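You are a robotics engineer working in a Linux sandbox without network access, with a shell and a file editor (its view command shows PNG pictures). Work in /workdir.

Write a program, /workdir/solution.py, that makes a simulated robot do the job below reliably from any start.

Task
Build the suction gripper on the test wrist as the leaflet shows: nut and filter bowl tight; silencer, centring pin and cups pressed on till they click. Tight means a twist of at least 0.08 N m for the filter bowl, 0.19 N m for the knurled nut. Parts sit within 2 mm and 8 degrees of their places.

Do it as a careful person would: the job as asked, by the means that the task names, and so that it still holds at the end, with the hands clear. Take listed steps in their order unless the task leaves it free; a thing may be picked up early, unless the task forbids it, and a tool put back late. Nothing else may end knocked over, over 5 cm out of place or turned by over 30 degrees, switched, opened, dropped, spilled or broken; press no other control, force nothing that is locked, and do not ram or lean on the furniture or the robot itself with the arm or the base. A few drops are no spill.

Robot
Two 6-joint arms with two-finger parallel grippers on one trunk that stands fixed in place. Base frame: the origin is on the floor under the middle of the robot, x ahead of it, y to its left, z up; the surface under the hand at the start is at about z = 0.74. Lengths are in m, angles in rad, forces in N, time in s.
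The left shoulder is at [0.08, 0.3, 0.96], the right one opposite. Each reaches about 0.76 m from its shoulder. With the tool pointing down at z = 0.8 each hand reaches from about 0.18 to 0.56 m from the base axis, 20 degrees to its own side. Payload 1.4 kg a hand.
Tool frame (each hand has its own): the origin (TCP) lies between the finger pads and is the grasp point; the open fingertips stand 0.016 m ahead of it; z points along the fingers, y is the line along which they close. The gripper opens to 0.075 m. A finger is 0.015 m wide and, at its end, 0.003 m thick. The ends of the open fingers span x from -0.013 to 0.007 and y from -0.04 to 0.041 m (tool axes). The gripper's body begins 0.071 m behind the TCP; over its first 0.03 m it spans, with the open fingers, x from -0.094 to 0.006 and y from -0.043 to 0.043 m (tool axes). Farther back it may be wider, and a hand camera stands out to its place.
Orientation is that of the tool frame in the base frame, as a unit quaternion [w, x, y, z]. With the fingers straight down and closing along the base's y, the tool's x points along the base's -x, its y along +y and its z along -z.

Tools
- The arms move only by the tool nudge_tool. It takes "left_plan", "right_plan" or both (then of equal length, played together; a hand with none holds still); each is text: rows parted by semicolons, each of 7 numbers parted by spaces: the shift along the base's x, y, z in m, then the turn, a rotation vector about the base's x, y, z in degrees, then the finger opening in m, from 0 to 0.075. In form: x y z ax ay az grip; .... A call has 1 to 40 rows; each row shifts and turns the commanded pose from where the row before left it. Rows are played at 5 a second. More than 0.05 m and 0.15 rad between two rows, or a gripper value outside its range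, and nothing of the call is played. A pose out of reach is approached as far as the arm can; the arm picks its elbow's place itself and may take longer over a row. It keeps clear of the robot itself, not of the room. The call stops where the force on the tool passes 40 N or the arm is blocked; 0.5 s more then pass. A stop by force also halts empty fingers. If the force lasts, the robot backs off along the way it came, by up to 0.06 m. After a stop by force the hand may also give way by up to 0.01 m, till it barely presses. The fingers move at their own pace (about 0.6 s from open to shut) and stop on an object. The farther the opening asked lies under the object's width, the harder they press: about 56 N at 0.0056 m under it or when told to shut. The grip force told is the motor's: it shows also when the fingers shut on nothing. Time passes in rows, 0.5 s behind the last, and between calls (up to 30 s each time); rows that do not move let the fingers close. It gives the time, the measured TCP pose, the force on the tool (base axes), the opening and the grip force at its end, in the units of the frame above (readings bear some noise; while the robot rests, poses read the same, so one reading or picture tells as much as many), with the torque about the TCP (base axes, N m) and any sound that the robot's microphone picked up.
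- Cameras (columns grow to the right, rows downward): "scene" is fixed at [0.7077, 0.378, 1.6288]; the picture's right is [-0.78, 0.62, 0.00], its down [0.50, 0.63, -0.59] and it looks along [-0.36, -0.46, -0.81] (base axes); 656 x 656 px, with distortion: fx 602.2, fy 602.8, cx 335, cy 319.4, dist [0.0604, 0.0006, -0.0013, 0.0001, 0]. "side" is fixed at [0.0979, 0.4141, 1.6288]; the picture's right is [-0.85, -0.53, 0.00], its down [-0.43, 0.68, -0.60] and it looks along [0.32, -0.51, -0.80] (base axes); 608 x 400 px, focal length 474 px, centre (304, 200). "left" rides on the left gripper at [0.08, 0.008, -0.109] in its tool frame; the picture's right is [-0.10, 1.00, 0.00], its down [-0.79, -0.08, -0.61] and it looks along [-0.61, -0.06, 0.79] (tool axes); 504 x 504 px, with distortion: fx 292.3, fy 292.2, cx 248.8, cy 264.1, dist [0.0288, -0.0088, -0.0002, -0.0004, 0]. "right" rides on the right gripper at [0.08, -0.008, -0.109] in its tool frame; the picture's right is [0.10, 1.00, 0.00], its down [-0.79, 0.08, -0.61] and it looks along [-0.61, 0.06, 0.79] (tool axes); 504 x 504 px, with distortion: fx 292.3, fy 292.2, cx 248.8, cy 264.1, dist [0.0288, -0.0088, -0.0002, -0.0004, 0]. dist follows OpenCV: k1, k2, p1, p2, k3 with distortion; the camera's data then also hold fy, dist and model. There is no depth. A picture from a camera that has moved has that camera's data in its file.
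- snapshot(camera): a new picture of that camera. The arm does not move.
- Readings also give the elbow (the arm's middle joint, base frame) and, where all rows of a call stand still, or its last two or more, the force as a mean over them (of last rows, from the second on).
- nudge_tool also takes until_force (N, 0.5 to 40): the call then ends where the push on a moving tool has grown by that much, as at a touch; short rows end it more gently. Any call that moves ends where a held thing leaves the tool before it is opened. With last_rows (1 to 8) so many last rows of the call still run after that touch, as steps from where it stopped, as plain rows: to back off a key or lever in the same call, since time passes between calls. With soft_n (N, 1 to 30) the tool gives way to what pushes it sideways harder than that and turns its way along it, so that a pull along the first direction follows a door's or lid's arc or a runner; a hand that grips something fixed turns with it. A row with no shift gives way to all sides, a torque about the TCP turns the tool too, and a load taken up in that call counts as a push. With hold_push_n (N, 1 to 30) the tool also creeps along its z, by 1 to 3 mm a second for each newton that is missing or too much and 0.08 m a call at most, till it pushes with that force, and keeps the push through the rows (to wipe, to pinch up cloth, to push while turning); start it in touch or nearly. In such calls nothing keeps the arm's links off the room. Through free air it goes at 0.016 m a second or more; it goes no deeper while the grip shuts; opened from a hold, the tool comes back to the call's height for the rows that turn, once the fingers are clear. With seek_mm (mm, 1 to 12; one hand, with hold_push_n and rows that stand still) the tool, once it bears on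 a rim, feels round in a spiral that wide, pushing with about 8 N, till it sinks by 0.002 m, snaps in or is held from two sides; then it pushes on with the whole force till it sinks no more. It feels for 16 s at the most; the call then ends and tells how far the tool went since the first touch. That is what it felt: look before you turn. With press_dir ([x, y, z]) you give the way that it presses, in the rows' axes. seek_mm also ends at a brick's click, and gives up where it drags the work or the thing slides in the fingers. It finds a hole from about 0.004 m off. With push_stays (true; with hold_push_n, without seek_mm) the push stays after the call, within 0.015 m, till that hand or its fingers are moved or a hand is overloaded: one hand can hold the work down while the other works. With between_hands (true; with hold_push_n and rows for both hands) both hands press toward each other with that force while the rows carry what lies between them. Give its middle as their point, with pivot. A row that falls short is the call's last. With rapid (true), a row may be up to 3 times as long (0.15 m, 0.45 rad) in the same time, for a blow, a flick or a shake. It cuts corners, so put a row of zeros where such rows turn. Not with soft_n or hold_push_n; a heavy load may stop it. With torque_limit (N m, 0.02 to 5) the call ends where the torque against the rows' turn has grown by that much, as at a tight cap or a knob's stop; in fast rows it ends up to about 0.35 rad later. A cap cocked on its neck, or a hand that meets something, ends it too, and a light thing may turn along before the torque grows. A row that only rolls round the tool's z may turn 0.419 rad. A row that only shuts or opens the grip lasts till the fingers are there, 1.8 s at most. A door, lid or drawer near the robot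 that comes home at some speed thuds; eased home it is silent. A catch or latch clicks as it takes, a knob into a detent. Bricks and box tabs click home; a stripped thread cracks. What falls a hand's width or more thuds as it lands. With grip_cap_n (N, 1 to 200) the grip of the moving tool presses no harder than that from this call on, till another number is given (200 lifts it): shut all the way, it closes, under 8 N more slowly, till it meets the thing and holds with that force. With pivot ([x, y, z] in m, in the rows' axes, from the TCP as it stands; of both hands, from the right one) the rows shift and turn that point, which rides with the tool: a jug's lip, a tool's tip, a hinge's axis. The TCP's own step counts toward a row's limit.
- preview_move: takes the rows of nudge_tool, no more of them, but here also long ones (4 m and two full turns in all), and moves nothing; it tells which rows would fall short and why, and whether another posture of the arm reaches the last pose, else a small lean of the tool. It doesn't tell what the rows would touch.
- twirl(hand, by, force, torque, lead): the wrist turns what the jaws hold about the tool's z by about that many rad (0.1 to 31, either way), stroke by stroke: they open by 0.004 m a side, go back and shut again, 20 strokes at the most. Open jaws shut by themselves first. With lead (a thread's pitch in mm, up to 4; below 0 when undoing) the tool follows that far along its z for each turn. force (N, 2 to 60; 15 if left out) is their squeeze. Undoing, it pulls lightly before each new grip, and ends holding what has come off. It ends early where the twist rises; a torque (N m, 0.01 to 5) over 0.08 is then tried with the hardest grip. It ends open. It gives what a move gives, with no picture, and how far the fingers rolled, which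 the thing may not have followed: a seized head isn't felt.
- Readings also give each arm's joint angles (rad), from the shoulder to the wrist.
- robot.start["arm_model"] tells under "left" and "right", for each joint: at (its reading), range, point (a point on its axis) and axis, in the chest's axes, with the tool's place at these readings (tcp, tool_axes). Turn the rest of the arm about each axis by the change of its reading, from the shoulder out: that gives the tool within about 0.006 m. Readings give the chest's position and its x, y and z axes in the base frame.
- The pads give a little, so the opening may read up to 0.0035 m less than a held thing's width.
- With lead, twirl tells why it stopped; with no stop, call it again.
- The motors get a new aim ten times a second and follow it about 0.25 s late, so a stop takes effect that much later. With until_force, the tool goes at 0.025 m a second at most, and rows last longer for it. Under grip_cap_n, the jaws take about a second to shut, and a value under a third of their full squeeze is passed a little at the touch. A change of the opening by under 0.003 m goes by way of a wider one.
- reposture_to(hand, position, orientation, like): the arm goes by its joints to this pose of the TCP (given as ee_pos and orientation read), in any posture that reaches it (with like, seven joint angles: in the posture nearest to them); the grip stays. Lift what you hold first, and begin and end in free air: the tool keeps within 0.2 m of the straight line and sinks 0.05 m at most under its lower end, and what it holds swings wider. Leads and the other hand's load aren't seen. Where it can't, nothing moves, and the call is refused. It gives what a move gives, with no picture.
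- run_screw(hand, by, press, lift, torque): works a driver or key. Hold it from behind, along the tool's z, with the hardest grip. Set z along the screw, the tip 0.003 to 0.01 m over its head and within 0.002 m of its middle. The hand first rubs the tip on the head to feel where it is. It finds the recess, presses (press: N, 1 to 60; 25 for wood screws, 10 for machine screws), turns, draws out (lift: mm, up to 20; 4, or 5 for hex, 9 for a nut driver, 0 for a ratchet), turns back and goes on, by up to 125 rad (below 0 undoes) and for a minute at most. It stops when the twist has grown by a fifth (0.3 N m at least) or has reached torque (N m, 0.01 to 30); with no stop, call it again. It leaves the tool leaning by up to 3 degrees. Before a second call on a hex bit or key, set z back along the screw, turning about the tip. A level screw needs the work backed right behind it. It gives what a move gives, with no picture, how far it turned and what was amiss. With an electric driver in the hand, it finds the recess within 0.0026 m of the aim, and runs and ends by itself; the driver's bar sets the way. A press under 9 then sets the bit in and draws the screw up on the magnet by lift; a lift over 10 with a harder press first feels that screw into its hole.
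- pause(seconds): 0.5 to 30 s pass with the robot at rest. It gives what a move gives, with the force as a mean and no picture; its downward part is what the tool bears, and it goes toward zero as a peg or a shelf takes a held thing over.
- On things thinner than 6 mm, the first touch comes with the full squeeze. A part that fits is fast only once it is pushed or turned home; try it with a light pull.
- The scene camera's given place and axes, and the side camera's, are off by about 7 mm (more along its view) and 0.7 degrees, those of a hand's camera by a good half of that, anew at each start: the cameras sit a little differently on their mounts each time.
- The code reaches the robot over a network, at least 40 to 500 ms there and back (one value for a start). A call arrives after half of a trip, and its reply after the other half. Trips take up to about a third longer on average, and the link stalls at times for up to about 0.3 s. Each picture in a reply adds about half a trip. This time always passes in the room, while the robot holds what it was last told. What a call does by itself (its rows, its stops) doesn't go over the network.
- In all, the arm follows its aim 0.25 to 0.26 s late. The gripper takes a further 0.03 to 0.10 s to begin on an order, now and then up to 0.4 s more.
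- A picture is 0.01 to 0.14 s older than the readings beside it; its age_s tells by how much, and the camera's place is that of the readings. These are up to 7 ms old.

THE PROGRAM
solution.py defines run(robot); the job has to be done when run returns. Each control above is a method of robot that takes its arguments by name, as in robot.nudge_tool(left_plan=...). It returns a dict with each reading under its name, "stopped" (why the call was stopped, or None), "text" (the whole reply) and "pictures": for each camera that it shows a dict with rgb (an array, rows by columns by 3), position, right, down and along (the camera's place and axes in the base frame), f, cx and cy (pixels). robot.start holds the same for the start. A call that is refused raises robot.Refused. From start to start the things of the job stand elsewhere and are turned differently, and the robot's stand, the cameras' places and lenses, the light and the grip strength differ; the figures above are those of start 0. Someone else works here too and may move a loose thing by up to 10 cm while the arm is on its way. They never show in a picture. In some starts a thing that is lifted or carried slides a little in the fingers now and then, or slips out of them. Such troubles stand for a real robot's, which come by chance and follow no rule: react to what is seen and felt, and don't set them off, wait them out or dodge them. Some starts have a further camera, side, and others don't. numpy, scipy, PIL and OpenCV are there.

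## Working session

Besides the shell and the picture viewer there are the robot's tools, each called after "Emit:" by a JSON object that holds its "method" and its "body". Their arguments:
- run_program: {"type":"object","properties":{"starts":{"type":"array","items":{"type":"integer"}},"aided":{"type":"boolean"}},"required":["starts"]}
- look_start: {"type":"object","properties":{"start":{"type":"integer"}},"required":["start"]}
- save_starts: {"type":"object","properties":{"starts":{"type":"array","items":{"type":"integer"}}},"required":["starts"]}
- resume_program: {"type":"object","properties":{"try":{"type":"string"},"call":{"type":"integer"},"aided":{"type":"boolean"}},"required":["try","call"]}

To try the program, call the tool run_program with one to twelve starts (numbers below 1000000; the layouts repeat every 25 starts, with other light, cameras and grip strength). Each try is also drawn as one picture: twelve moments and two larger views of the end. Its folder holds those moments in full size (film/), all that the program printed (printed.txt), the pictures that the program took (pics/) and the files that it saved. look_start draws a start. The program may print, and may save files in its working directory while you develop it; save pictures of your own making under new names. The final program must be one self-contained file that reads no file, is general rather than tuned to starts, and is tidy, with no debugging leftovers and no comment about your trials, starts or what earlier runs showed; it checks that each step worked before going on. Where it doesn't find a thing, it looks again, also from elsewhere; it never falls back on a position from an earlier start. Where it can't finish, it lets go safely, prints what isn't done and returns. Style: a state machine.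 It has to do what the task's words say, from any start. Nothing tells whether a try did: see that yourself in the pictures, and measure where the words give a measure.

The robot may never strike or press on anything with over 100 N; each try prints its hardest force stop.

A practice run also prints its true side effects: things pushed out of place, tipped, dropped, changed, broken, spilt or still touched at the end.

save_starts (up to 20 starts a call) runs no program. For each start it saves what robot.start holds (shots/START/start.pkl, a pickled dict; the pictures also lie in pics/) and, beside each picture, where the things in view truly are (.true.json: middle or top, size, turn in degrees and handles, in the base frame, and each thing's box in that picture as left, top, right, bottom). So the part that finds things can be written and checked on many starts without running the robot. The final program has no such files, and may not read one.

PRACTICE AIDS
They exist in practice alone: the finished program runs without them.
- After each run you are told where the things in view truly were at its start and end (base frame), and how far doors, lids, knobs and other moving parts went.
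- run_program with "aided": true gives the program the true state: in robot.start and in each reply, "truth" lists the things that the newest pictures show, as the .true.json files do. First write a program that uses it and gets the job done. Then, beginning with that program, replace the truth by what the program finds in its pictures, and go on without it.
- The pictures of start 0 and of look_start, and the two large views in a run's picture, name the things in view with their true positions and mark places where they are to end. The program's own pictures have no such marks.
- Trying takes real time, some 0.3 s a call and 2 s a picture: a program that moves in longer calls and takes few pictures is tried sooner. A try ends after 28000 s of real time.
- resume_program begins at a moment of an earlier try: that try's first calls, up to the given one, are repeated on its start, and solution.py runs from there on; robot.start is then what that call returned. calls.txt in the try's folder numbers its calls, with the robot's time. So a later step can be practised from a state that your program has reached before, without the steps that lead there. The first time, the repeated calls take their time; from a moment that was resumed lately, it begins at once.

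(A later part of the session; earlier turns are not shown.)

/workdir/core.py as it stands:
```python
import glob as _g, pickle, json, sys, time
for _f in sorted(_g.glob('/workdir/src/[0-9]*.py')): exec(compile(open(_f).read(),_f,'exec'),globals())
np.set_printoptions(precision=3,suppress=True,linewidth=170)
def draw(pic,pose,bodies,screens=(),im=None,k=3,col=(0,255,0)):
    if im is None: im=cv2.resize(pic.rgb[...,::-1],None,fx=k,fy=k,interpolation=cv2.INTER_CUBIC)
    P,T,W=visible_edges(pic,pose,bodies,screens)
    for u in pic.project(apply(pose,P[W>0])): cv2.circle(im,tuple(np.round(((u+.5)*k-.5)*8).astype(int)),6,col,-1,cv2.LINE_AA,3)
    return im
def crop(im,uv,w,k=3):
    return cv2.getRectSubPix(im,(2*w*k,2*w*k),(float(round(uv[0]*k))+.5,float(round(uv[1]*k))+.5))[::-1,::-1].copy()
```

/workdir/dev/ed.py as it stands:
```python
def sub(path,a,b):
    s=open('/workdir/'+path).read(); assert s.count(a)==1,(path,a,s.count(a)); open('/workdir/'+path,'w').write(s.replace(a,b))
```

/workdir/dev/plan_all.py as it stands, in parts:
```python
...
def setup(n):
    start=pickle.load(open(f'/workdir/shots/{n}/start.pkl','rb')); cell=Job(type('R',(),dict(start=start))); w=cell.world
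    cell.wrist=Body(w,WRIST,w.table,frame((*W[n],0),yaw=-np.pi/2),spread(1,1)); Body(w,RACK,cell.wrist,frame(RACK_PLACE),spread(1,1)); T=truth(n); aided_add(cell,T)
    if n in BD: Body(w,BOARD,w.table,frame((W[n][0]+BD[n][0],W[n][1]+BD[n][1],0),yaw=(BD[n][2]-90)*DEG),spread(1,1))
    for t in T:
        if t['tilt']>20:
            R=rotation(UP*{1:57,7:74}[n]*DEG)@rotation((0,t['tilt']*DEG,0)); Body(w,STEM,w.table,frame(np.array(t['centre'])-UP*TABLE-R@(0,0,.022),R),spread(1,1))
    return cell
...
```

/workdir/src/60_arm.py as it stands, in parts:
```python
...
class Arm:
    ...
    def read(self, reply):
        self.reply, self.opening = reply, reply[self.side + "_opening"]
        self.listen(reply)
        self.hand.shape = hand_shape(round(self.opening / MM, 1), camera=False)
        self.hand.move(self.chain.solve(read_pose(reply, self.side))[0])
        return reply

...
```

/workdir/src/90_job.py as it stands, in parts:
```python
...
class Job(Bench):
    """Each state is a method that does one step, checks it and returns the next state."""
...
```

```bash
cd /workdir && cat src/85_skills.py src/87_screw.py
```

```text
# ---------------------------------------------------------------- handling

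SEATED = spread((0.25, 0.25, 0.3), (0.2, 0.2, 0.7))
SEAT_SLACK = 2 * MM
GRASP_ERRORS = np.r_[1.8 * MM, 1.8 * MM, 1.3 * MM, 2.5 * DEG, 2.5 * DEG, 2.5 * DEG]
GATE_ERRORS = np.r_[0.55 * MM, 0.55 * MM, 2 * MM, 1.5 * DEG, 1.5 * DEG, 1.5 * DEG]
PECKS = np.array([(0, 0), (0, 0), (1, 0), (-1, 0), (0, 1), (0, -1), (1.8, 0), (-1.8, 0), (0.9, 1.5), (-0.9, -1.5)]) * MM
OVER_GATE, THROUGH_GATE = 3 * MM, 3.8 * MM


class Lost(Trouble):
    """The part isn't where it was thought to be."""


def nudge_of(part):
    """The covariance of a small step that a part on the table may have made."""
    step = spread((5, 5, 0.01), (0.01, 0.01, 8)) if stands(part.pose) else spread((5, 5, 2), (14, 14, 10))
    return about(part.shape.middle * UP, in_own_axes(part.pose, step))


def slide_of(part, size):
    """The covariance of a slide between the pads, which is mostly up or down."""
    upward, into_part = np.r_[part.pose[2, :3], 0, 0, 0] * 2 * size * MM, adjoint(inverse(part.local))
    step = about(PAD, spread(np.array([0.6, 0.4, 0.6]) * size, np.array([1, 3, 1]) * size))
    return into_part @ step @ into_part.T + np.outer(upward, upward) + spread(0.2, (0.3, 0.3, 1.5))


class Bench(Cell):
    """The things that the hands can do. One arm works at a time, and the other is parked."""

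    def __init__(self, robot):
        super().__init__(robot)
        self.arm, self.unseen, self.snags = self.arms[1], STUD_TOP * MM, []

    def obstacles(self, *without, further=()):
        return Obstacles(self.world, self.wrist, without, self.unseen, further, self.snags)

    def carrier_of(self, seat):
        return seat.base.part if seat.base else self.wrist

    def place_of(self, seat):
        carrier = self.carrier_of(seat)
        return carrier.pose @ seat.local if carrier else self.wrist.pose @ seat.nominal

    def unsettle(self):
        """The plates on the stud may have turned within their play."""
        for body in self.world.things():
            if body.seat and body.kind.period:
                body.doubt(spread((0.1, 0.1, 0), (0, 0, 0.7)))

    def travel(self, arm, pose, opening=None):
        if arm.hand.solve(pose)[1] < 0.02:
            raise Trouble("a place is out of reach")
        self.travel_to(arm, arm.hand.joints_for(pose), opening)

    def travel_to(self, arm, joints, opening=None):
        shortfall, stations = find_way(arm, self.obstacles(), joints, max(arm.opening, opening or 0))
        if shortfall > 0.012:
            raise Trouble("there is no clear way")
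        if stations:
            arm.follow(arm.legs(stations), grips=opening)

    def park(self, arm):
        joints = np.array([0.35 if arm.side == "right" else -0.35, -0.1, 1.95, 0.9, np.pi / 2, 0])
        if np.abs(arm.joints - joints).max() > 0.1:
            self.arm = arm
            self.travel_to(arm, joints)

    def use(self, arm):
        for other in self.arms:
            if other is not arm:
                self.park(other)
        self.arm = arm

    def go_to_view(self, point, distance, turn=0.0, arms=None):
        """Brings a hand camera to bear on the point. Tells whether any can."""
        arms = arms or sorted(self.arms, key=lambda arm: arm is not self.arm)
        for further in (0, 0.04, 0.08):
            arm, pose = best_view(arms, self.obstacles(), point, distance + further, turn)
            if arm:
                self.use(arm)
                self.travel(arm, pose, 0.0)
                return True
        return False

    def sight(self, part, search=False):
        """Looks at a part that should be at rest where it was last seen."""
        if self.look(self.arm, part, nudge_of(part), search=search) is False:
            raise Lost(f"the {part.kind.name} isn't where it was")

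    def take(self, part, grasp):
        arm = self.arm
        arm.follow(arm.line(shifted(part.pose @ grasp, UP * 0.014)))
        self.sight(part)
        arm.follow(arm.line(part.pose @ grasp, 0.004))
        arm.trim(part.pose @ grasp, PAD, GRASP_ERRORS, 3)
        self.look(arm, part, nudge_of(part))
        arm.trim(part.pose @ grasp, PAD, 1.5 * GRASP_ERRORS, 2)
        if np.abs(arm.miss(part.pose @ grasp, PAD) / GRASP_ERRORS).max() > 2.5:
            raise Trouble(f"the hand doesn't get down to the {part.kind.name}")
        self.grip(part)
        self.lift()

    def grip(self, part):
        """Shuts the fingers, which centres the part between them and squares it to their pads."""
        arm = self.arm
        arm.relax(0.0)
        if not -5 * MM < arm.opening - part.kind.width < 3 * MM:
            raise Lost(f"the fingers missed the {part.kind.name}")
        part.hand_over(arm.hand, np.zeros((6, 6)))
        part.doubt(in_own_axes(part.local, spread((0.3, 2, 0.3), (1.5, 0.5, 1.5))))
        across, own = part.local[1, :3], self.world.own(part)
        middle = UP * part.kind.heights[0]
        rates = [np.r_[across, np.cross(middle, across)] @ own, np.r_[0, 0, 0, np.cross(UP, across)] @ own]
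        self.world.measure(np.array(rates), -np.array([apply(part.local, middle)[1], across[2]]),
                           np.diag([0.4 * MM, 0.6 * DEG]) ** 2)
        arm.semblance.follow(part, arm.camera)
        arm.load, arm.clicked = part, False

    def holds(self):
        return self.arm.load and self.arm.opening > self.arm.load.kind.width - 5 * MM

    def check_load(self, also=()):
        """Looks how the load lies in the fingers now. Tells of it as see does."""
        arm, part = self.arm, self.arm.load
        if not self.holds():
            raise Lost(f"the {part.kind.name} has left the fingers")
        part.doubt(spread(0.3, 0.6) if arm.touching else spread(0.1, 0.15))
        there = self.look(arm, part, slide_of(part, 1), also)
        return self.see(arm, self.picture, part, slide_of(part, 3)) if there is False else there

    def let_go(self, parent):
        arm, part = self.arm, self.arm.load
        arm.relax()
        part.hand_over(parent, spread(1, 2))
        arm.set_grip(min(WIDE_OPEN, part.kind.width + 2 * RELEASE_GAP))
        arm.load = None
        self.lift()

    def lift(self):
        """Takes the hand up, and a load off the stud. Where the arm can't reach that, the hand goes back along its
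        fingers, or up by the shoulder alone."""
        arm, length = self.arm, 0.03
        if arm.load:
            x, y, z = arm.load.pose[:3, 3] - self.wrist.pose[:3, 3]
            length = max(length, (STUD_TOP * MM + APPROACH - z) * (np.hypot(x, y) < 0.008))
        pose = shifted(arm.hand.pose, UP * length)
        if arm.hand.solve(pose)[1] < JOINT_ROOM and length == 0.03:
            pose = arm.hand.pose @ frame(-UP * length)
        if arm.hand.solve(pose)[1] < 0.02:
            arm.inch(SHOULDER * -2 * length, 6)
        else:
            arm.follow(arm.line(pose, 0.007))

    def set_down(self, goal):
        arm, part, table = self.arm, self.arm.load, self.world.table
        rest = inverse(table.pose) @ goal
        self.travel(arm, shifted(goal, UP * 0.025) @ inverse(part.local))
        for height, pace in ((0.006, 0.006), (-0.004, 0.002)):
            self.check_load()
            arm.follow(arm.line(shifted(table.pose @ rest, UP * height) @ inverse(part.local), pace), touching=height < 0)
        self.check_load()
        self.let_go(table)
        pose = frame(np.r_[part.local[:2, 3], rest[2, 3]], rotation(UP * yaw_of(part.local @ inverse(rest))) @ rest[:3, :3])
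        self.sight(self.place(part.kind, pose, 2, part))


class Insertion:
    """Takes a held part down into its seat."""

    def __init__(self, bench, seat, goal):
        self.bench, self.arm, self.seat, self.part = bench, bench.arm, seat, bench.arm.load
        self.yaw = yaw_of(inverse(bench.place_of(seat)) @ goal)
        if seat.kind.period:
            self.yaw -= wrap(self.yaw, seat.kind.period)

    @property
    def origin(self):
        """The seat's frame, taken down to the foot of the test wrist."""
        place = self.bench.place_of(self.seat)
        return frame(place[:3, 3] - UP * self.seat.height, yaw=yaw_of(place) + self.yaw)

    @property
    def offset(self):
        return base_step(self.origin, self.part.pose)

    @property
    def point(self):
        return self.part.local[:3, 3]

    def tool(self, height, shift=(0, 0), yaw=0.0):
        return shifted(self.origin @ frame(UP * height, yaw=yaw), np.r_[shift, 0]) @ inverse(self.part.local)

    def look(self):
        if self.arm.touching:
            self.bench.unsettle()
        return self.bench.check_load([self.seat.base.part] if self.seat.base else [])

    def past(self, gate):
        """Looks whether the part is through the gate; if not, it is wiggled first."""
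        self.look()
        if self.offset[2] > gate - THROUGH_GATE:
            self.wiggle(5)
            self.look()
        if self.offset[2] > gate - THROUGH_GATE:
            self.arm.relax()
        return self.offset[2] < gate - THROUGH_GATE or self.seat.clicks and self.arm.clicked

    def run(self):
        self.bench.travel(self.arm, self.tool(self.seat.gates[0] + APPROACH))
        self.arm.clicked = False
        if self.look() is False:
            raise Trouble(f"the {self.part.kind.name} has shifted in the fingers")
        self.enter(self.seat.gates[0])
        for gate in self.seat.gates[1:]:
            self.pass_gate(gate)
        self.lower()
        self.press_home()

    def enter(self, gate):
        """Lines the part up in free air and lowers it by the shoulder alone, which keeps to a known arc."""
        arm = self.arm
        for peck in PECKS:
            arm.follow(arm.line(self.tool(gate + OVER_GATE + MM), 0.003))
            self.look()
            arc = arm.chain.rates(arm.joints, self.part.pose[:3, 3])[:3, 1]
            outward = unit(arm.hand.pose[:2, 0] * -1)
            shift = peck @ np.array([outward, outward[::-1] * (-1, 1)]) + arc[:2] / arc[2] * (OVER_GATE + MM)
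            arm.trim(self.tool(gate + OVER_GATE, shift), self.point, GATE_ERRORS)
            arm.inch(SHOULDER * (gate - 2 * THROUGH_GATE - self.offset[2]) / arc[2], 5, touching=True)
            if self.past(gate):
                return
            arm.follow(arm.line(self.tool(gate + 0.012), 0.005))
        raise Trouble(f"the {self.part.kind.name} doesn't go on")

    def wiggle(self, force, radius=0.025):
        """Bears down and circles with the wrist."""
        arm = self.arm
        rates = arm.chain.rates(arm.joints, self.part.pose[:3, 3])
        middle = arm.joints + arm.sag(arm.joints) + arm.friction.lead(SHOULDER) - force * rates[2] / STIFFNESS
        angles = np.arange(16) * np.pi / 4
        circle_ = np.zeros((16, 6))
        circle_[:, 3], circle_[:, 4] = radius * np.cos(angles), radius * np.sin(angles)
        arm.play([middle, *(middle + circle_), middle, middle], touching=True)

    def pass_gate(self, gate):
        """Goes on down a pin that already guides the part, to where its turn must match too."""
        arm = self.arm
        for yaw in np.array([0, 0, 1.2, -1.2, 2.5, -2.5]) * DEG:
            arm.follow(arm.line(self.tool(gate + OVER_GATE, yaw=yaw), 0.005), touching=True)
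            self.look()
            arm.follow(arm.line(self.tool(max(gate - 2 * THROUGH_GATE, self.seat.height - MM), yaw=yaw), 0.002), force=2)
            if self.past(gate):
                return
        raise Trouble(f"the {self.part.kind.name} doesn't go down")

    def lower(self):
        """Lowers the part till something carries it."""
        rest, before = self.seat.loose, np.inf
        while rest + 2 * MM < self.offset[2] < before - 4 * MM:
            before = self.offset[2]
            self.arm.follow(self.arm.line(self.tool(max(before - 10 * MM, rest - MM)), 0.003), force=1)
            self.look()

    def press_home(self):
        """Presses ever harder, till the part is down and, if it is to click, has clicked."""
        arm, seat = self.arm, self.seat
        for force in (3, 6, 10, 14, 18, 23, 28)[:None if seat.clicks else 3]:
            arm.follow([arm.hand.joints_for(self.tool(self.offset[2] - 2 * MM))] * 4, force=force)
            self.look()
            down = self.offset[2] < seat.loose + SEAT_SLACK
            if arm.clicked if seat.clicks else down:
                return
            if not down and force <= 10:
                self.wiggle(force)
        if not down:
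            raise Trouble(f"the {self.part.kind.name} doesn't go home")
# ---------------------------------------------------------------- screwing

TURN_GAP = 6 * MM
TURN_STEP = 10 * DEG
RUNNING_TWIST, SPARE_TWIST = 0.25, 0.3


class Screwing:
    """Turns a part that sits on its thread, stroke by stroke. The hand goes round the part's own axis."""

    def __init__(self, bench, seat):
        self.bench, self.seat, self.part = bench, seat, seat.part
        self.opening = self.part.kind.width + 2 * TURN_GAP
        self.arm, self.grasp, self.sweep = self.longest_stroke(bench.arms)

    @property
    def left(self):
        """The thread's length that is still to go."""
        return self.part.local[2, 3] - self.seat.local[2, 3]

    @property
    def angle(self):
        """How far the hand stands clockwise from the start of its stroke."""
        return wrap(-yaw_of(self.arm.hand.pose @ inverse(self.grasp)) - self.sweep / 2) + self.sweep / 2

    @property
    def twist(self):
        """The torque with which the part resists."""
        return self.arm.reply[self.arm.side + "_wrist_torque"][2]

    def tool(self, angle):
        return frame(self.part.pose[:3, 3], yaw=-angle) @ self.grasp

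    def longest_stroke(self, arms):
        """The arm and the first grasp with which the hand gets the farthest round the part, and that angle."""
        kind, obstacles, best = self.part.kind, self.bench.obstacles(self.part), (0,)
        top, yaws = frame(self.part.pose[:3, 3]), np.arange(17, -18, -1) * TURN_STEP
        bottom = shifted(top, -UP * self.left)
        for arm, tilt in itertools.product(arms, np.arange(0, 46, 5) * DEG):
            grasps = np.array([grasp_frame(yaw, tilt, kind.heights[0]) for yaw in yaws])
            free = np.minimum(arm.hand.solve(top @ grasps)[1], arm.hand.solve(bottom @ grasps)[1]) > JOINT_ROOM + 0.03
            if free.sum() - 5 * tilt <= best[0]:
                continue
            free[free] = [cramp(obstacles, kind, pose, TURN_GAP) < 1.2 for pose in bottom @ grasps[free]]
            for run in np.split(np.arange(len(yaws)), np.flatnonzero(np.diff(free)) + 1):
                if free[run[0]] and len(run) > 3 and len(run) - 5 * tilt > best[0]:
                    best = (len(run) - 5 * tilt, arm, grasps[run[0]], (len(run) - 1) * TURN_STEP)
        if not best[0]:
            raise Trouble(f"no hand has room to turn the {kind.name}")
        return best[1:]

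    def arc(self, angle, pace):
        """Rows of joints that take the hand round to the angle, by about pace a row."""
        hand, start = self.arm.hand, self.angle
        shares = eased(int(abs(angle - start) / pace) + 2)
        poses = np.array([self.tool(start + share * (angle - start)) for share in shares])
        joints = hand.solve(poses)[0]
        first, last = self.arm.joints - hand.solve(self.tool(start))[0], hand.joints_for(poses[-1]) - joints[-1]
        return list(joints + np.outer((1 - shares) ** 3, first) + np.outer(shares, last))

    def run(self):
        arm, middle = self.arm, self.sweep / 2
        self.bench.use(arm)
        self.bench.travel(arm, shifted(self.tool(middle), UP * 0.03), self.opening)
        self.bench.look(arm, self.part)
        arm.follow(arm.line(self.tool(middle), 0.006))
        strokes = int(1.5 * (self.seat.loose - self.seat.height) / self.seat.lead * 2 * np.pi / self.sweep) + 3
        tight = any(not self.stroke() and self.tighten() for _ in range(strokes))
        arm.follow(self.arc(middle, 9 * DEG))
        self.bench.lift()
        if not tight:
            raise Trouble(f"the {self.part.kind.name} doesn't get tight")

    def stroke(self):
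        """Turns the part as far as the hand can; False if it resisted."""
        self.take_hold(0.0)
        self.turn(self.angle + DEG, DEG)
        free = self.turn(self.sweep, 7 * DEG, torque_limit=RUNNING_TWIST) and self.twist < RUNNING_TWIST
        self.release()
        return free

    def tighten(self):
        """Leads the hand on by an angle that the soft wrist turns into a known twist, till the part stands against it."""
        self.take_hold(max(self.sweep / 2 - 0.3, 0))
        held = 0
        for _ in range(8):
            start = self.angle
            self.turn(start + (self.seat.torque + SPARE_TWIST) / STIFFNESS[5], 0.02)
            held = (held + 1) * (self.angle - start < 0.02 and self.twist > self.seat.torque + 0.6 * SPARE_TWIST)
            if held == 2:
                break
        self.release()
        return held == 2 and self.left < SEAT_SLACK

    def take_hold(self, angle):
        arm = self.arm
        arm.follow(self.arc(angle, 9 * DEG))
        self.bench.look(arm, self.part, spread((0.01, 0.01, 1.5), 0.01))
        arm.trim(self.tool(angle), PAD, 1.5 * GRASP_ERRORS, 2)
        arm.relax(0.0)
        if abs(arm.opening - self.part.kind.width) > 4 * MM:
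            raise Trouble(f"the fingers missed the {self.part.kind.name}")

    def release(self):
        self.arm.relax(self.opening)
        self.bench.unsettle()

    def turn(self, angle, pace, **options):
        """Turns on to the angle; False if the twist ended that early."""
        start = self.angle
        try:
            self.arm.follow(self.arc(angle, pace), force=1.5, **options)
        except Stopped:
            return False
        finally:
            advance = max(self.angle - start, 0) / (2 * np.pi) * self.seat.lead
            self.part.local = shifted(self.part.local, -UP * min(advance, max(self.left, 0)))
            self.part.doubt(spread((0, 0, 0.25 * advance / MM), 0))
        return True
```

```bash
cd /workdir && cat src/50_world.py src/25_parts.py; cat dev/mock.py; cat dev/trace.py
```

```text
# ---------------------------------------------------------------- the world model

FIT_FLOOR = spread(0.12, 0.15)
SIZE_ERROR, MODEL_ERROR, MODEL_SWING = 0.001, 0.003, 0.6 * MM


def depth_error(shape, pose, angle):
    """The step along the line of sight that makes a shape at this pose in a camera look smaller by an angle."""
    ray = shape.middle - inverse(pose)[:3, 3]
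    return np.r_[ray * np.linalg.norm(ray) * angle / shape.size, 0, 0, 0]


class World:
    """One Kalman filter over the errors of both arms, of their cameras and of every known thing's pose."""

    def __init__(self):
        self.covariance = np.zeros((0, 0))
        self.nodes = []
        self.table = Body(self, None, None, frame(UP * TABLE), spread((0, 0, 2), 0))

    def join(self, node, covariance):
        node.states = slice(len(self.covariance), len(self.covariance) + len(covariance))
        self.covariance = block_diag(self.covariance, covariance)
        self.nodes.append(node)

    def things(self):
        return [node for node in self.nodes if getattr(node, "kind", None) and node.known]

    def relation(self, body, viewer):
        """The body's pose as seen from the viewer, and how the filter's states move it."""
        pose = body.pose
        return inverse(viewer.pose) @ pose, adjoint(inverse(pose)) @ (body.rates() - viewer.rates())

    def expect(self, body, viewer):
        """The body's pose in a camera, and the covariance with which a fit will scatter round it."""
        pose, rates = self.relation(body, viewer)
        depth = depth_error(body.shape, pose, SIZE_ERROR)
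        return pose, rates @ self.covariance @ rates.T + FIT_FLOOR + np.outer(depth, depth)

    def learn(self, body, viewer, fit, trusted=True):
        """Takes in a fit that began from what expect gave. If it isn't trusted, it corrects that body alone."""
        pose, rates = self.relation(body, viewer)
        before = self.expect(body, viewer)[1]
        gain = self.covariance @ rates.T @ np.linalg.inv(before)
        spared = (1 - self.own(body).sum(0)) * (not trusted)
        self.correct(gain @ step_between(pose, fit.pose) * (1 - spared),
                     gain @ (before - fit.covariance) @ gain.T * (1 - np.outer(spared, spared)))

    def measure(self, rates, miss, noise):
        """Takes in that some mix of the states is off by miss."""
        gain = self.covariance @ rates.T @ np.linalg.inv(rates @ self.covariance @ rates.T + noise)
        self.correct(gain @ miss, gain @ rates @ self.covariance)

    def correct(self, step, certainty):
        self.covariance = self.covariance - (certainty + certainty.T) / 2
        for node in self.nodes:
            node.correct(step[node.states])

    def transform(self, node, rates, noise):
        """Makes the node's errors a mix of the present states, plus fresh noise."""
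        self.covariance[node.states] = rates @ self.covariance
        self.covariance[:, node.states] = self.covariance @ rates.T
        self.covariance[node.states, node.states] += noise

    def own(self, node):
        return np.eye(node.states.stop - node.states.start, len(self.covariance), node.states.start)


class Body:
    """A frame that rides on a parent: the table, a hand or the test wrist."""

    def __init__(self, world, kind, parent, local, covariance):
        self.world, self.kind, self.parent, self.local = world, kind, parent, local
        self.known, self.sure, self.seat = True, False, None
        self.hits, self.visits, self.merit = 0, 0, 0.0
        world.join(self, covariance)

    @property
    def pose(self):
        return self.parent.pose @ self.local if self.parent else self.local

    @property
    def shape(self):
        standing = self.kind is RACK or self.parent is self.world.table and self.local[2, 2] > 0.99
        return self.kind.standing if standing else self.kind.shape

    def rates(self):
        rates = self.parent.rates() if self.parent else np.zeros((6, len(self.world.covariance)))
        rates[:, self.states] += adjoint(self.pose)
        return rates

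    def correct(self, step):
        self.local = nudged(self.local, step)

    def hand_over(self, parent, noise):
        """From now on the body rides on another parent."""
        self.local, rates = self.world.relation(self, parent)
        self.parent = parent
        self.world.transform(self, rates, noise)

    def put(self, parent, local, covariance):
        """Forgets what was known of the body's pose."""
        self.parent, self.local, self.known = parent, local, True
        self.world.transform(self, 0 * self.world.own(self), covariance)

    def doubt(self, noise):
        self.world.covariance[self.states, self.states] += noise


class Semblance(Body):
    """Where a held part seems to be: its model's small faults shift it alike in every picture from that hand."""

    def __init__(self, world):
        super().__init__(world, None, None, np.eye(4), np.zeros((6, 6)))

    @property
    def shape(self):
        return self.parent.shape

    def follow(self, part, camera):
        shape = part.shape
        depth = depth_error(shape, inverse(camera.pose) @ part.pose, MODEL_ERROR)
        swing = np.r_[0, 0, 0, part.local[1, :3]] * MODEL_SWING / shape.size
        self.put(part, np.eye(4), np.outer(depth, depth) + about(shape.middle, np.outer(swing, swing)))


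class Hand:
    """The true tool frame. The arm's stand is a little off, and each joint lies off its reading by an offset, a slack
    that changes as it moves, play that trails its last motion or follows the hand's weight, and sag."""

    SLACK = np.array([0.08, 0.08, 0.08, 0.07, 0.07, 0.08]) * DEG
    USUAL = np.array([[0, 0.35, 0.1, 0, 0, 0.5], [0] * 6, [-0.11, -0.02, -0.01, -0.07, -0.08, -0.09],
                      [0, 0, 0, 0.03, 0.16, 0], [0, 0.33, 0, 0.34, 0.6, 0]]) * DEG
    DOUBT = np.array([[0.8, 0.4, 0.6, 2.6, 2.1, 2.8], SLACK / DEG, [0.04, 0.03, 0.03, 0.04, 0.04, 0.05],
                      [0, 0, 0, 0.05, 0.05, 0], [0, 0.2, 0.15, 0.2, 0.25, 0]]) * DEG
    PLAY = 0.004

    def __init__(self, world, chain, joints):
        self.world, self.chain, self.joints = world, chain, TOOL_DOWN
        self.errors, self.play, self.shape = self.USUAL.copy(), np.zeros(6), None
        self.stand = Body(world, None, None, frame(chain.root, rotation((0, -0.85 * DEG, 0))),
                          spread((10, 2.5, 3), (0.2, 0.35, 0.01)))
        world.join(self, np.diag(self.DOUBT.ravel() ** 2))
        self.correct(np.zeros(self.errors.size))
        tool = frame(self.pose[:3, 3])
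        world.measure((adjoint(inverse(tool)) @ self.rates())[:3], chain.pose(TOOL_DOWN)[:3, 3] - tool[:3, 3],
                      np.eye(3) * (4 * MM) ** 2)
        self.move(joints)

    def causes(self, joints, play):
        pose, points, directions = self.chain.forward(joints)
        levers = -np.cross(directions, apply(pose, (-0.04, 0, -0.1)) - points)[:, 2]
        return np.array([np.ones(6), np.ones(6), play, np.tanh(levers / 0.01), levers / (1, 0.4, 0.3, 0.1, 0.1, 1)])

    def play_after(self, joints):
        return np.clip(self.play + 2 * (joints - self.joints) / self.PLAY, -1, 1)

    def bend(self, joints):
        """How far the joints will lie off their readings once they have gone straight to these."""
        return (self.causes(joints, self.play_after(joints)) * self.errors).sum(0)

    def poses_at(self, joints):
        """About where the tool is for each of many readings."""
        return self.askew @ self.chain.pose(joints + self.bent)

    def solve(self, poses):
        """About what readings belong to each of many tool poses, and the room that they leave."""
        return self.chain.solve(inverse(self.askew) @ poses, self.bent)

    def joints_for(self, pose):
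        exact = self.chain.solve(inverse(self.askew) @ pose)[0]
        return exact - self.bend(exact - self.bend(exact - self.bent))

    def move(self, joints):
        keep = np.ones(self.errors.shape)
        keep[1] = np.exp(-np.abs(joints - self.joints).sum() - 10 * np.minimum(np.abs(joints - self.joints), 0.01))
        noise = np.zeros(self.errors.shape)
        noise[1] = (1 - keep[1] ** 2) * self.SLACK ** 2
        self.world.transform(self, keep.reshape(-1, 1) * self.world.own(self), np.diag(noise.ravel()))
        self.play, self.joints, self.errors = self.play_after(joints), joints, self.errors * keep
        self.correct(np.zeros(self.errors.size))

    def strain(self, amount):
        """Forgets the slack: a load has bent the arm, or has let it go."""
        keep, noise = np.ones(self.errors.shape), np.zeros(self.errors.shape)
        keep[1], noise[1] = 0, (amount * self.SLACK) ** 2
        self.world.transform(self, keep.reshape(-1, 1) * self.world.own(self), np.diag(noise.ravel()))
        self.correct((self.errors * (keep - 1)).ravel())

    def rates(self):
        twists = adjoint(self.askew) @ self.chain.rates(self.joints + self.bent, np.zeros(3))
        rates = self.stand.rates()
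        rates[:, self.states] = np.hstack([twists * cause for cause in self.causes(self.joints, self.play)])
        return rates

    def correct(self, step):
        self.errors = self.errors + step.reshape(self.errors.shape)
        self.askew, self.bent = self.stand.pose @ frame(-self.chain.root), self.bend(self.joints)
        self.pose = self.poses_at(self.joints)
# ---------------------------------------------------------------- the parts, the fixtures and the hand

MAT = 1.2
SQUARE = np.array([(1, 1), (-1, 1), (-1, -1), (1, -1)])
STEM_PLACES = 25.46 * SQUARE
COUPLING_PINS = [(-20, 0), (14, 0)]
EJECTOR_PINS = [(0, -12), (0, 12)]
FILTER_PLACE, NOZZLE_PLACE, DOWEL_PLACE = (-56, 0), (56, 0), (0, -20)


def wrist_shape(foot):
    plate = SQUARE * (55, 49.85)
    shape = Shape().outline(plate, 7.6).outline(plate, foot, 0.5).prism(plate, 0, 7.6)
    for corner in SQUARE * (47, 41.9):
        shape.turned([(3.9, 7.6, 0), (3.9, 10.9)], corner)
    shape.turned([(33, 7.6), (33, 14.6, 0), (35.1, 14.6), (35.1, 22.8), (35.1, 46.3), (31.4, 46.3, 0), (31.4, 55)])
    shape.turned([(3.93, 55), (3.93, 112.4), (3.93, 142.4, 0), (3.1, 145.2)])
    return shape.turned([(2.83, 55), (2.83, 62.7)], DOWEL_PLACE)


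def rack_shape(foot):
    shape = Shape().outline(SQUARE * (100, 17), 15).prism(SQUARE * (100, 17), 0, 16)
    shape.outline(SQUARE * (113, 18), 3, 0.5).prism(SQUARE * (115, 18), 0, 7)
    for k in range(-2, 3):
        shape.ring(5.2, 15, (40 * k, 0), 2)
    return shape


def board_shape(foot):
    """The leaflet's board, which leans back on a stand."""
    low, halfway, top = (np.array([(-211, 0, 2), (211, 0, 2)]) + np.array([0, 0.5, 0.866]) * h for h in (0, 200, 310))
    shape = Shape().line(*low, pitch=3).line(low[0], halfway[0], pitch=3).line(low[1], halfway[1], pitch=3)
    return shape.lump(np.vstack([low, top, low * (1, 1, 0), top * (1, 1, 0)]))


def coupling_shape(foot):
    shape = Shape().turned([(27.8, foot), (27.8, 12)]).ring(4, 12).ring(3, 12, DOWEL_PLACE)
    for place in COUPLING_PINS:
        shape.turned([(3, 12), (3, 19)], place)
    return shape


def ejector_shape(foot):
    outline = rounded_box(72, 18, 7.9)
    shape = Shape().outline(outline, 22).outline(outline, foot, 0.5).prism(outline, 0, 22)
    shape.ring(3.9, 22).ring(5.9, 22, NOZZLE_PLACE)
    for place in COUPLING_PINS:
        shape.ring(2.95, 22, place)
    for place in EJECTOR_PINS:
        shape.turned([(2.5, 22), (2.5, 29)], place)
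    return shape.turned([(11, 22), (11, 27.5), (2.75, 27.5), (2.75, 43.8)], FILTER_PLACE)


def cross_shape(foot, height, bore):
    arc = np.linspace(-np.pi / 4, 3 * np.pi / 4, 11)
    arm = np.vstack([(21.1, 6.96), np.c_[np.cos(arc), np.sin(arc)] * 10 + STEM_PLACES[0], (6.96, 21.1)])
    arms = [arm @ rotation(UP * k * np.pi / 2)[:2, :2].T for k in range(4)]
    shape = Shape().outline(np.vstack(arms), height).outline(np.vstack(arms), foot, 0.5).ring(4, height)
    shape.prism(np.vstack([arm[[0, -1]] for arm in arms]), 0, height)
    for arm, place in zip(arms, STEM_PLACES):
        shape.prism(arm[[0, 1, 3, 5, 7, 9, 11, 12]], 0, height).ring(bore, height, place)
    return shape


def manifold_shape(foot):
    return cross_shape(foot, 12, 4.9).ring(2.5, 12, EJECTOR_PINS[0]).ring(2.5, 12, EJECTOR_PINS[1])


def round_shape(profile, bore=None):
    def build(foot):
        shape = Shape().turned([(profile[0][0], foot)] + profile)
        return shape.ring(*bore) if bore else shape
    return build


class Kind:
    """A sort of thing: its model, a point of telling colour, where the pads take it (width, heights), after what turn
    it looks the same, after what turn it can be gripped again and the poses in which it may rest."""

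    def __init__(self, name, build, colour, mark, width=0, heights=(), period=0.0, count=1, square=0.0, weight=0.0):
        self.name, self.period, self.count, self.square, self.weight = name, period, count, square, weight
        self.standing, self.shape = build(MAT).done(), build(0).done()
        self.colour, self.mark = colour, np.array(mark) * MM
        self.width, self.heights = width * MM, np.array(heights) * MM
        self.rests = [np.eye(4)] if period else [np.eye(4), lying(self.shape)]


def lying(shape):
    """The pose in which a round part lies on its side."""
    profile = np.c_[np.linalg.norm(shape.corners[:, :2], axis=1), shape.corners[:, 2]]
    sides = ConvexHull(np.vstack([profile, profile * (-1, 1)])).equations
    out, up, depth = sides[np.argmax((sides[:, 0] > 0.5) * (sides @ (0, shape.middle[2], 1) + 1))]
    return frame(-UP * depth, rotation((0, np.arctan2(out, -up), 0)))


WRIST = Kind("test wrist", wrist_shape, "steel", (0, 0, 55), period=2 * np.pi)
RACK = Kind("rack", rack_shape, "steel", (0, 0, 15), period=np.pi)
BOARD = Kind("leaflet", board_shape, "white", (0, 0, 2), period=2 * np.pi)
COUPLING = Kind("coupling", coupling_shape, "red", (0, 10, 12), 56, [4.5, 2.5, 6.5], 2 * np.pi, weight=1.0)
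EJECTOR = Kind("ejector body", ejector_shape, "brass", (-56, 0, 27.5), 36, [6, 11], 2 * np.pi, square=np.pi, weight=3.3)
MANIFOLD = Kind("manifold", manifold_shape, "black", (0, 0, 12), 42.2, [4, 6], np.pi, square=np.pi / 2, weight=1.0)
KEEPER = Kind("keeper plate", lambda foot: cross_shape(foot, 8, 6), "brass", (0, 0, 8), 42.2, [1.8], np.pi / 2,
              square=np.pi / 2, weight=1.0)
ELEMENT = Kind("filter element", round_shape([(7.5, 20)], (2.9, 20)), "white", (0, 0, 9), 15, [6, 11])
CARTRIDGE = Kind("nozzle cartridge", round_shape([(5.4, 25, 0), (5.7, 25), (5.7, 29.4)]), "green", (0, 0, 27.5), 11.4, [19])
BOWL = Kind("filter bowl", round_shape([(14.3, 32.7)]), "clear", (0, 0, 16), 28.6, [14])
SILENCER = Kind("silencer", round_shape([(9.65, 27.9)]), "black", (0, 0, 14), 19.3, [11])
STEM = Kind("cup stem", round_shape([(4.6, 10.5, 0), (7.8, 10.5, 0.5), (7.8, 13.6), (5.95, 13.6, 0), (5.95, 35),
                                     (3.46, 35, 0), (3.46, 44.3)]), "steel", (0, 0, 22), 12, [21], count=4)
NUT = Kind("knurled nut", round_shape([(8.5, 10.8, 0), (12, 10.8), (12, 22)], (4, 22)), "brass", (0, 0, 11), 24, [10])
PIN = Kind("centring pin", round_shape([(7.4, 12.2), (3, 12.2, 0), (3, 20.4, 0), (0.9, 24)]), "white", (0, 0, 9), 14.8, [2.5, 6])
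CUP = Kind("suction cup", round_shape([(8, 9.1, 0), (13, 12.4), (9.7, 16, 0), (13.85, 22.4)]), "blue", (0, 0, 14), 27, [8],
           count=4)
FIXTURES, FACING = [WRIST, RACK, BOARD], -np.pi / 2
PARTS = [COUPLING, EJECTOR, ELEMENT, CARTRIDGE, BOWL, SILENCER, MANIFOLD, STEM, KEEPER, NUT, PIN, CUP]

FINGER_Z = np.array([16, 12, 7, 1, -6, -14, -24, -36, -48, -61.5])
FINGER_FAR = np.array([-4.4, -8.2, -12.7, -17.9, -22.3, -27.5, -33.8, -41.7, -64, -92])
FINGER_NEAR = np.interp(FINGER_Z, [0, 16], [8.3, 6.1])
FINGER_THICK = np.array([2.6, 3, 3.3, 3.6, 4.7, 6.2, 10.5, 15.5, 20.5, 27])


@functools.lru_cache(64)
def hand_shape(opening, camera=True):
    """The gripper in the tool frame, for an opening in mm."""
    shape = Shape()
    far, near = np.c_[FINGER_FAR, 0 * FINGER_Z, FINGER_Z], np.c_[FINGER_NEAR, FINGER_THICK, FINGER_Z]
    corners = np.stack([far, far + near * (0, 1, 0), near, near * (1, 0, 1)], 1)
    for side in (-1, 1):
        outline = (np.vstack([far[7::-1], near[0] * (1, 0, 1), near[:9]]) + (0, opening / 2, 0)) * (1, side, 1)
        for a, b in zip(outline, outline[1:]):
            shape.line(a, b, pitch=1.5)
        for rows in ([0, 3, 5], [5, 9]):
            shape.lump((corners[rows].reshape(-1, 3) + (0, opening / 2, 0)) * (1, side, 1))
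    shape.prism(SQUARE * (51, 46) + (-44, 0), -190, FINGER_Z[-1])
    if camera:
        shape.prism(SQUARE * (21, 20) + (86, 0), -138, -100).prism(SQUARE * (35, 12) + (35, 0), -130, -104)
    return shape.done()
"""Kinematic stand-in for smoke tests: no contacts, pictures are flat."""
import pickle,sys,os,glob,json,numpy as np
sys.path.insert(0,'/workdir')
import solution as S
from scipy.spatial.transform import Rotation
def truth(s):
    T={}
    for f in glob.glob(f'/workdir/shots/{s}/pics/*.true.json'):
        for t in json.load(open(f))['things']: T[(t['name'],tuple(t['centre']))]=t
    return list(T.values())
class Mock:
    class Refused(Exception): pass
    def __init__(s,n):
        s.start=pickle.load(open(f'/workdir/shots/{n}/start.pkl','rb')); s.start['truth']=truth(n); s.t=0; s.w=0
        H=('left','right'); s.C={h:S.Chain(s.start,h) for h in H}; s.cmd={h:S.read_pose(s.start,h) for h in H}
        s.q={h:s.C[h].solve(s.cmd[h])[0] for h in H}; s.g={h:.075 for h in H}
        s.m={h:S.inverse(s.cmd[h])@S.Picture(s.start['pictures'][h]).pose for h in H}
    def reply(s):
        r=dict(stopped=None,text='',time=round(s.t,1))
        for h in s.C:
            T=s.C[h].pose(s.q[h]); x,y,z,w=Rotation.from_matrix(T[:3,:3]).as_quat()
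            r.update({h+'_ee_pos':T[:3,3].round(4).tolist(),h+'_orientation':[w,x,y,z],h+'_force':[0,0,0],h+'_mean force':[0,0,0],h+'_wrist_torque':[0,0,0],h+'_opening':s.g[h],h+'_finger_force':0,h+'_joint angles':[0]*7})
        return r
    def nudge_tool(s,left_plan=None,right_plan=None,rapid=False,**k):
        for h,p in (('left',left_plan),('right',right_plan)):
            if not p: continue
            R=np.array([[float(v) for v in r.split()] for r in p.split(';')]); assert 1<=len(R)<=40; k3=3 if rapid else 1
            for r in R:
                assert np.linalg.norm(r[:3])<=.05*k3 and np.radians(np.linalg.norm(r[3:6]))<=.15*k3 and 0<=r[6]<=.075,r
                s.cmd[h]=S.frame(s.cmd[h][:3,3]+r[:3],S.rotation(np.radians(r[3:6]))@s.cmd[h][:3,:3]); a,room=s.C[h].solve(s.cmd[h])
                if room<-0.1: print('out of reach',room)
                s.q[h]=np.clip(s.q[h],a-S.Friction().lead(1),a-S.Friction().lead(-1)); s.g[h]=r[6] or s.w; s.t+=.2
        s.t+=.7; return s.reply()
    def pause(s,seconds): s.t+=seconds; return s.reply()
    def snapshot(s,camera):
        d=dict(s.start['pictures'][camera]); 
        if camera in s.C:
            T=s.C[camera].pose(s.q[camera])@s.m[camera]; d.update(position=T[:3,3],right=T[:3,0],down=T[:3,1],along=T[:3,2],rgb=d['rgb']*0+120)
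        return dict(pictures={camera:d})
    def __getattr__(s,n): return lambda **k:s.reply()
if __name__=='__main__':
    exec(open('/workdir/dev/aid.py').read().replace('def mmdeg','def _x').replace('def overlay','def _y'),S.__dict__)
    def see(self,arm,pic,body,slip=None):
        body.fit=type('F',(),dict(support=.6,count=100,surprise=1))(); return True
    S.Cell.see=see
    def fx(self,arm):
        if not self.wrist:
            S.aided_world(self,S.layout(self.robot)[1]); self.place(S.BOARD,S.frame((.68,self.wrist.pose[1,3],0),yaw=-np.pi/2),1)
            for k in S.PARTS:
                for i in range(k.count-len(self.bodies(k))): self.place(k,S.frame((.3,self.wrist.pose[1,3]-.25-.06*i,0)),1)
    S.Cell.discover_fixtures=fx
    _grip=S.Bench.grip
    def grip(self,part): self.robot._r.w=part.kind.width-.001; _grip(self,part)
    S.Bench.grip=grip
     S.SEAT_SLACK=1
    S.Screwing.stroke=(lambda f:lambda s:f(s) and s.left>0)(S.Screwing.stroke); S.Screwing.tighten=(lambda f:lambda s:f(s) or True)(S.Screwing.tighten)
    os.makedirs('/tmp/mock',exist_ok=True); os.chdir('/tmp/mock')
    for n in sys.argv[1:]: S.run(Mock(int(n)))
import sys as _sys
def mmdeg(v): return np.r_[v[:3]/MM,v[3:]/DEG]
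def _nm(b): return b.kind.name.split()[-1][:4]
def overlay(cell,arm,pic,k=2):
    im=cv2.resize(pic.rgb[...,::-1],None,fx=k,fy=k,interpolation=cv2.INTER_CUBIC)
    for b in cell.world.things():
        pose=inverse(arm.camera.pose)@b.pose
        if not pic.shows(apply(pose,b.shape.corners)).any(): continue
        P,T,W=visible_edges(pic,pose,[(b.shape,np.eye(4))],cell.screens(arm,b))
        for u in pic.project(apply(pose,P[W>0])): cv2.circle(im,tuple(np.round(((u+.5)*k-.5)*8).astype(int)),4,(0,255,0),-1,cv2.LINE_AA,3)
    return im[::-1,::-1]
def _state(arm):
    r=arm.reply; s=arm.side
    return '%s lag %s F %s T %s op %.1f/%d %s %s'%(s[0],((arm.aim-arm.joints)*1000).round().astype(int).tolist(),r[s+'_force'],r[s+'_wrist_torque'],r[s+'_opening']*1000,r[s+'_finger_force'],r['stopped'] or '',[l for l in r['text'].split('\n') if 'hear' in l] or '')
def _truth(part):
    T=[t for t in (REC.truth or []) if t['name']==part.kind.name]
    if not T: return ''
    c=apply(part.pose,part.kind.shape.middle*(0,0,1)); t=min(T,key=lambda t:np.linalg.norm(t['centre']-c))
    return 'true %s %s yaw %s tilt %s err %s'%(t['centre'],t['foot_top_z'],t['yaw'],t['tilt'],((c-t['centre'])*1000).round(1))
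def _wrap(cls,name,after):
    f=getattr(cls,name)
    def g(self,*a,**k):
        r=None
        try: r=f(self,*a,**k); return r
        finally: after(self,r,*a,**k)
    setattr(cls,name,g)
_SEEN={}; _VIEWS=open('views.pkl','wb')
def _see(self,r,arm,pic,body,slip=None):
    if r is not None: _SEEN[body]='%s:%s%.2f/%d/%d'%(_nm(body),'+' if r else '-',body.fit.support,body.fit.count,body.fit.surprise)
_wrap(Cell,'see',_see)
def _look(self,r,arm,part=None,*a,**k):
    import pickle
    log('  look',_SEEN.get(part,'?') if part else '',_SEEN.get(self.wrist,''),'%d/%d'%(sum('+' in v for v in _SEEN.values()),len(_SEEN)),*[v for b,v in _SEEN.items() if ':-' in v and b is not part and b is not self.wrist],_truth(part) if part else ''); _SEEN.clear()
    pickle.dump((REC.n,arm.side,arm.opening,arm.camera.pose,arm.hand.pose,[(b.kind.name,b.pose,b is part) for b in self.world.things()]),_VIEWS); _VIEWS.flush()
_wrap(Cell,'look',_look)
_wrap(Cell,'forget',lambda s,r,b:log('# forget',_nm(b),b.pose[:3,3].round(3).tolist(),b.sure))
def _disc(s,r,arm):
    for b in s.loose():
        if not b.sure and getattr(b,'_t',None) is not b.kind: b._t=b.kind; log('# new',_nm(b),b.pose[:3,3].round(3).tolist(),'tilt %d merit %.2f'%(lean_of(b.pose)/DEG,b.merit))
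        if b.sure: b._t=None
_wrap(Cell,'discover',_disc)
_wrap(Arm,'play',lambda s,r,aims,*a,**k:log('   ',_sys._getframe(2).f_code.co_name,_sys._getframe(3).f_code.co_name,len(aims),_state(s)))
_wrap(Screwing,'turn',lambda s,r,*a,**k:log('*',_nm(s.part),_sys._getframe(2).f_code.co_name,r,'left %.1f angle %d/%d twist %.2f'%(s.left/MM,s.angle/DEG,s.sweep/DEG,s.twist),'CLICK' if s.arm.clicked else ''))
_wrap(Insertion,'look',lambda s,r:log('*',_nm(s.part),_sys._getframe(2).f_code.co_name if _sys._getframe(2).f_code.co_name!='past' else _sys._getframe(3).f_code.co_name+'?',r,mmdeg(s.offset).round(1),s.arm.reply[s.arm.side+'_force'],'CLICK' if s.arm.clicked else ''))
def _load(s,r,*a):
    p=s.arm.load; d=mmdeg(base_step(s._held,p.local)) if p and getattr(s,'_held',None) is not None else np.zeros(6)
    if p: s._held=p.local
    if np.abs(d/(1.5,1.5,1.5,3,3,3)).max()>1: log('# slid',_nm(p),d.round(1),r)
_wrap(Bench,'check_load',_load)
_wrap(Bench,'grip',lambda s,r,p:setattr(s,'_held',p.local))
def _move(s):
    m=s.move
    return '%s %s cost %.1f %s psi %d'%(_nm(s.part),'home' if m.home else 'aside',m.cost,m.arm.side,np.degrees(np.arctan2(-m.grasp[2,0],-m.grasp[2,2]))) if m and m.arm and s.part else ''
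_wrap(Job,'choose',lambda s,r:log('===== choose',r and r.__name__,_move(s),s.part.pose[:3,3].round(3).tolist() if s.part else ''))
_wrap(Job,'carry',lambda s,r:log('===== carry',_move(s)))
_wrap(Job,'check',lambda s,r:log('===== check',r is not None,mmdeg(s.insertion.offset).round(1)))
_wrap(Job,'begin_survey',lambda s,r:log('===== survey',[k.name for k in s.missing()]))
_rec=Job.recover
def _recover(s):
    log('===== TROUBLE',s.trouble)
    if not isinstance(s.trouble,Trouble):
        import traceback; traceback.print_exception(s.trouble,file=LOG); log('===== BUG',repr(s.trouble)); print('BUG',repr(s.trouble)[:80])
    return _rec(s)
Job.recover=_recover
_wrap(Job,'abandon',lambda s,r:log('===== TROUBLE abandon'))
_wrap(Job,'finish',lambda s,r:log('===== finish',sum(x.done for x in s.seats)))
```

```bash
cd /workdir && export OMP_NUM_THREADS=1 OPENBLAS_NUM_THREADS=1 && python - <<'E'
exec(open('dev/ed.py').read())
sub('dev/plan_all.py',"cell=Job(type('R',(),dict(start=start)))","cell=Job(type('R',(),dict(start=start,pause=lambda **k:start,reposture_to=lambda **k:start,Refused=KeyError)))")
E
cat build.py; python build.py dev/trace.py && (time timeout 560 python dev/plan_all.py)
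```

```text
import glob,sys
files=sorted(glob.glob('/workdir/src/[0-9]*.py'))
if len(sys.argv)>1 and sys.argv[1]=='final': src='\n'.join(open(f).read() for f in files)
else: src='\n'.join(open(f).read() for f in files+sys.argv[1:]+['/workdir/dev/rec.py'])
open('/workdir/solution.py','w').write(src)
 0 cup*:r25!2> bod:l10!4> 10s
 1 ste*:r105!5_ ste*:l-50!6> cou:r10!2> 32s
 2 bod*:r35!6> cou:r15!3> pla:l30!2> 21s
 3 cou:l35!4> bod:l15!4> man:l10!3> cup:r45!3 23s
 4 ele:r20!2> ste:r15!1> cup:r40!3> 39s
 5 bod:l15!4> ste:l30!2> pla:l15!2> 12s
 6 bod:l5!3> pla:l35!3> cup:r40!4 27s
 7 ste*:r103!5_ ste*:r55!4> cou:r10!2> ele:l45!3 man:l10!3> pla:l15!2> 30s
 8 cou:l15!3> bod:l10!3> 17s
 9 27s
10 cup*:r10!1> man:l20!2> 30s
11 cou:l40!4 bod:l5!4> sil:l25!3> pla:l10!2> cup:l35!2> 36s
12 ele:r15!2> pla:l30!3> 24s
13 ste:r10!1> 16s
14 cou:l10!3> bod:r25!3 man:l10!2> pla:l10!2> 32s
15 cou:l10!3> bod:l10!3> pla:l30!3> 25s
16 pin:r10!2> 42s
17 18s
18 ele:r10!1> ste:r40!3> 44s
19 ste*:r15!1> pin:r20!3 15s
20 cou:l15!3> bod:r35!3 15s
21 4s
22 cou:l10!3> bod:l10!4> 29s
23 bod:l10!4> pla:l45!5> 24s
24 cou:r15!3> pla:r30!2> 22s
real	5m30.343s
user	9m19.637s
sys	0m36.076s
```

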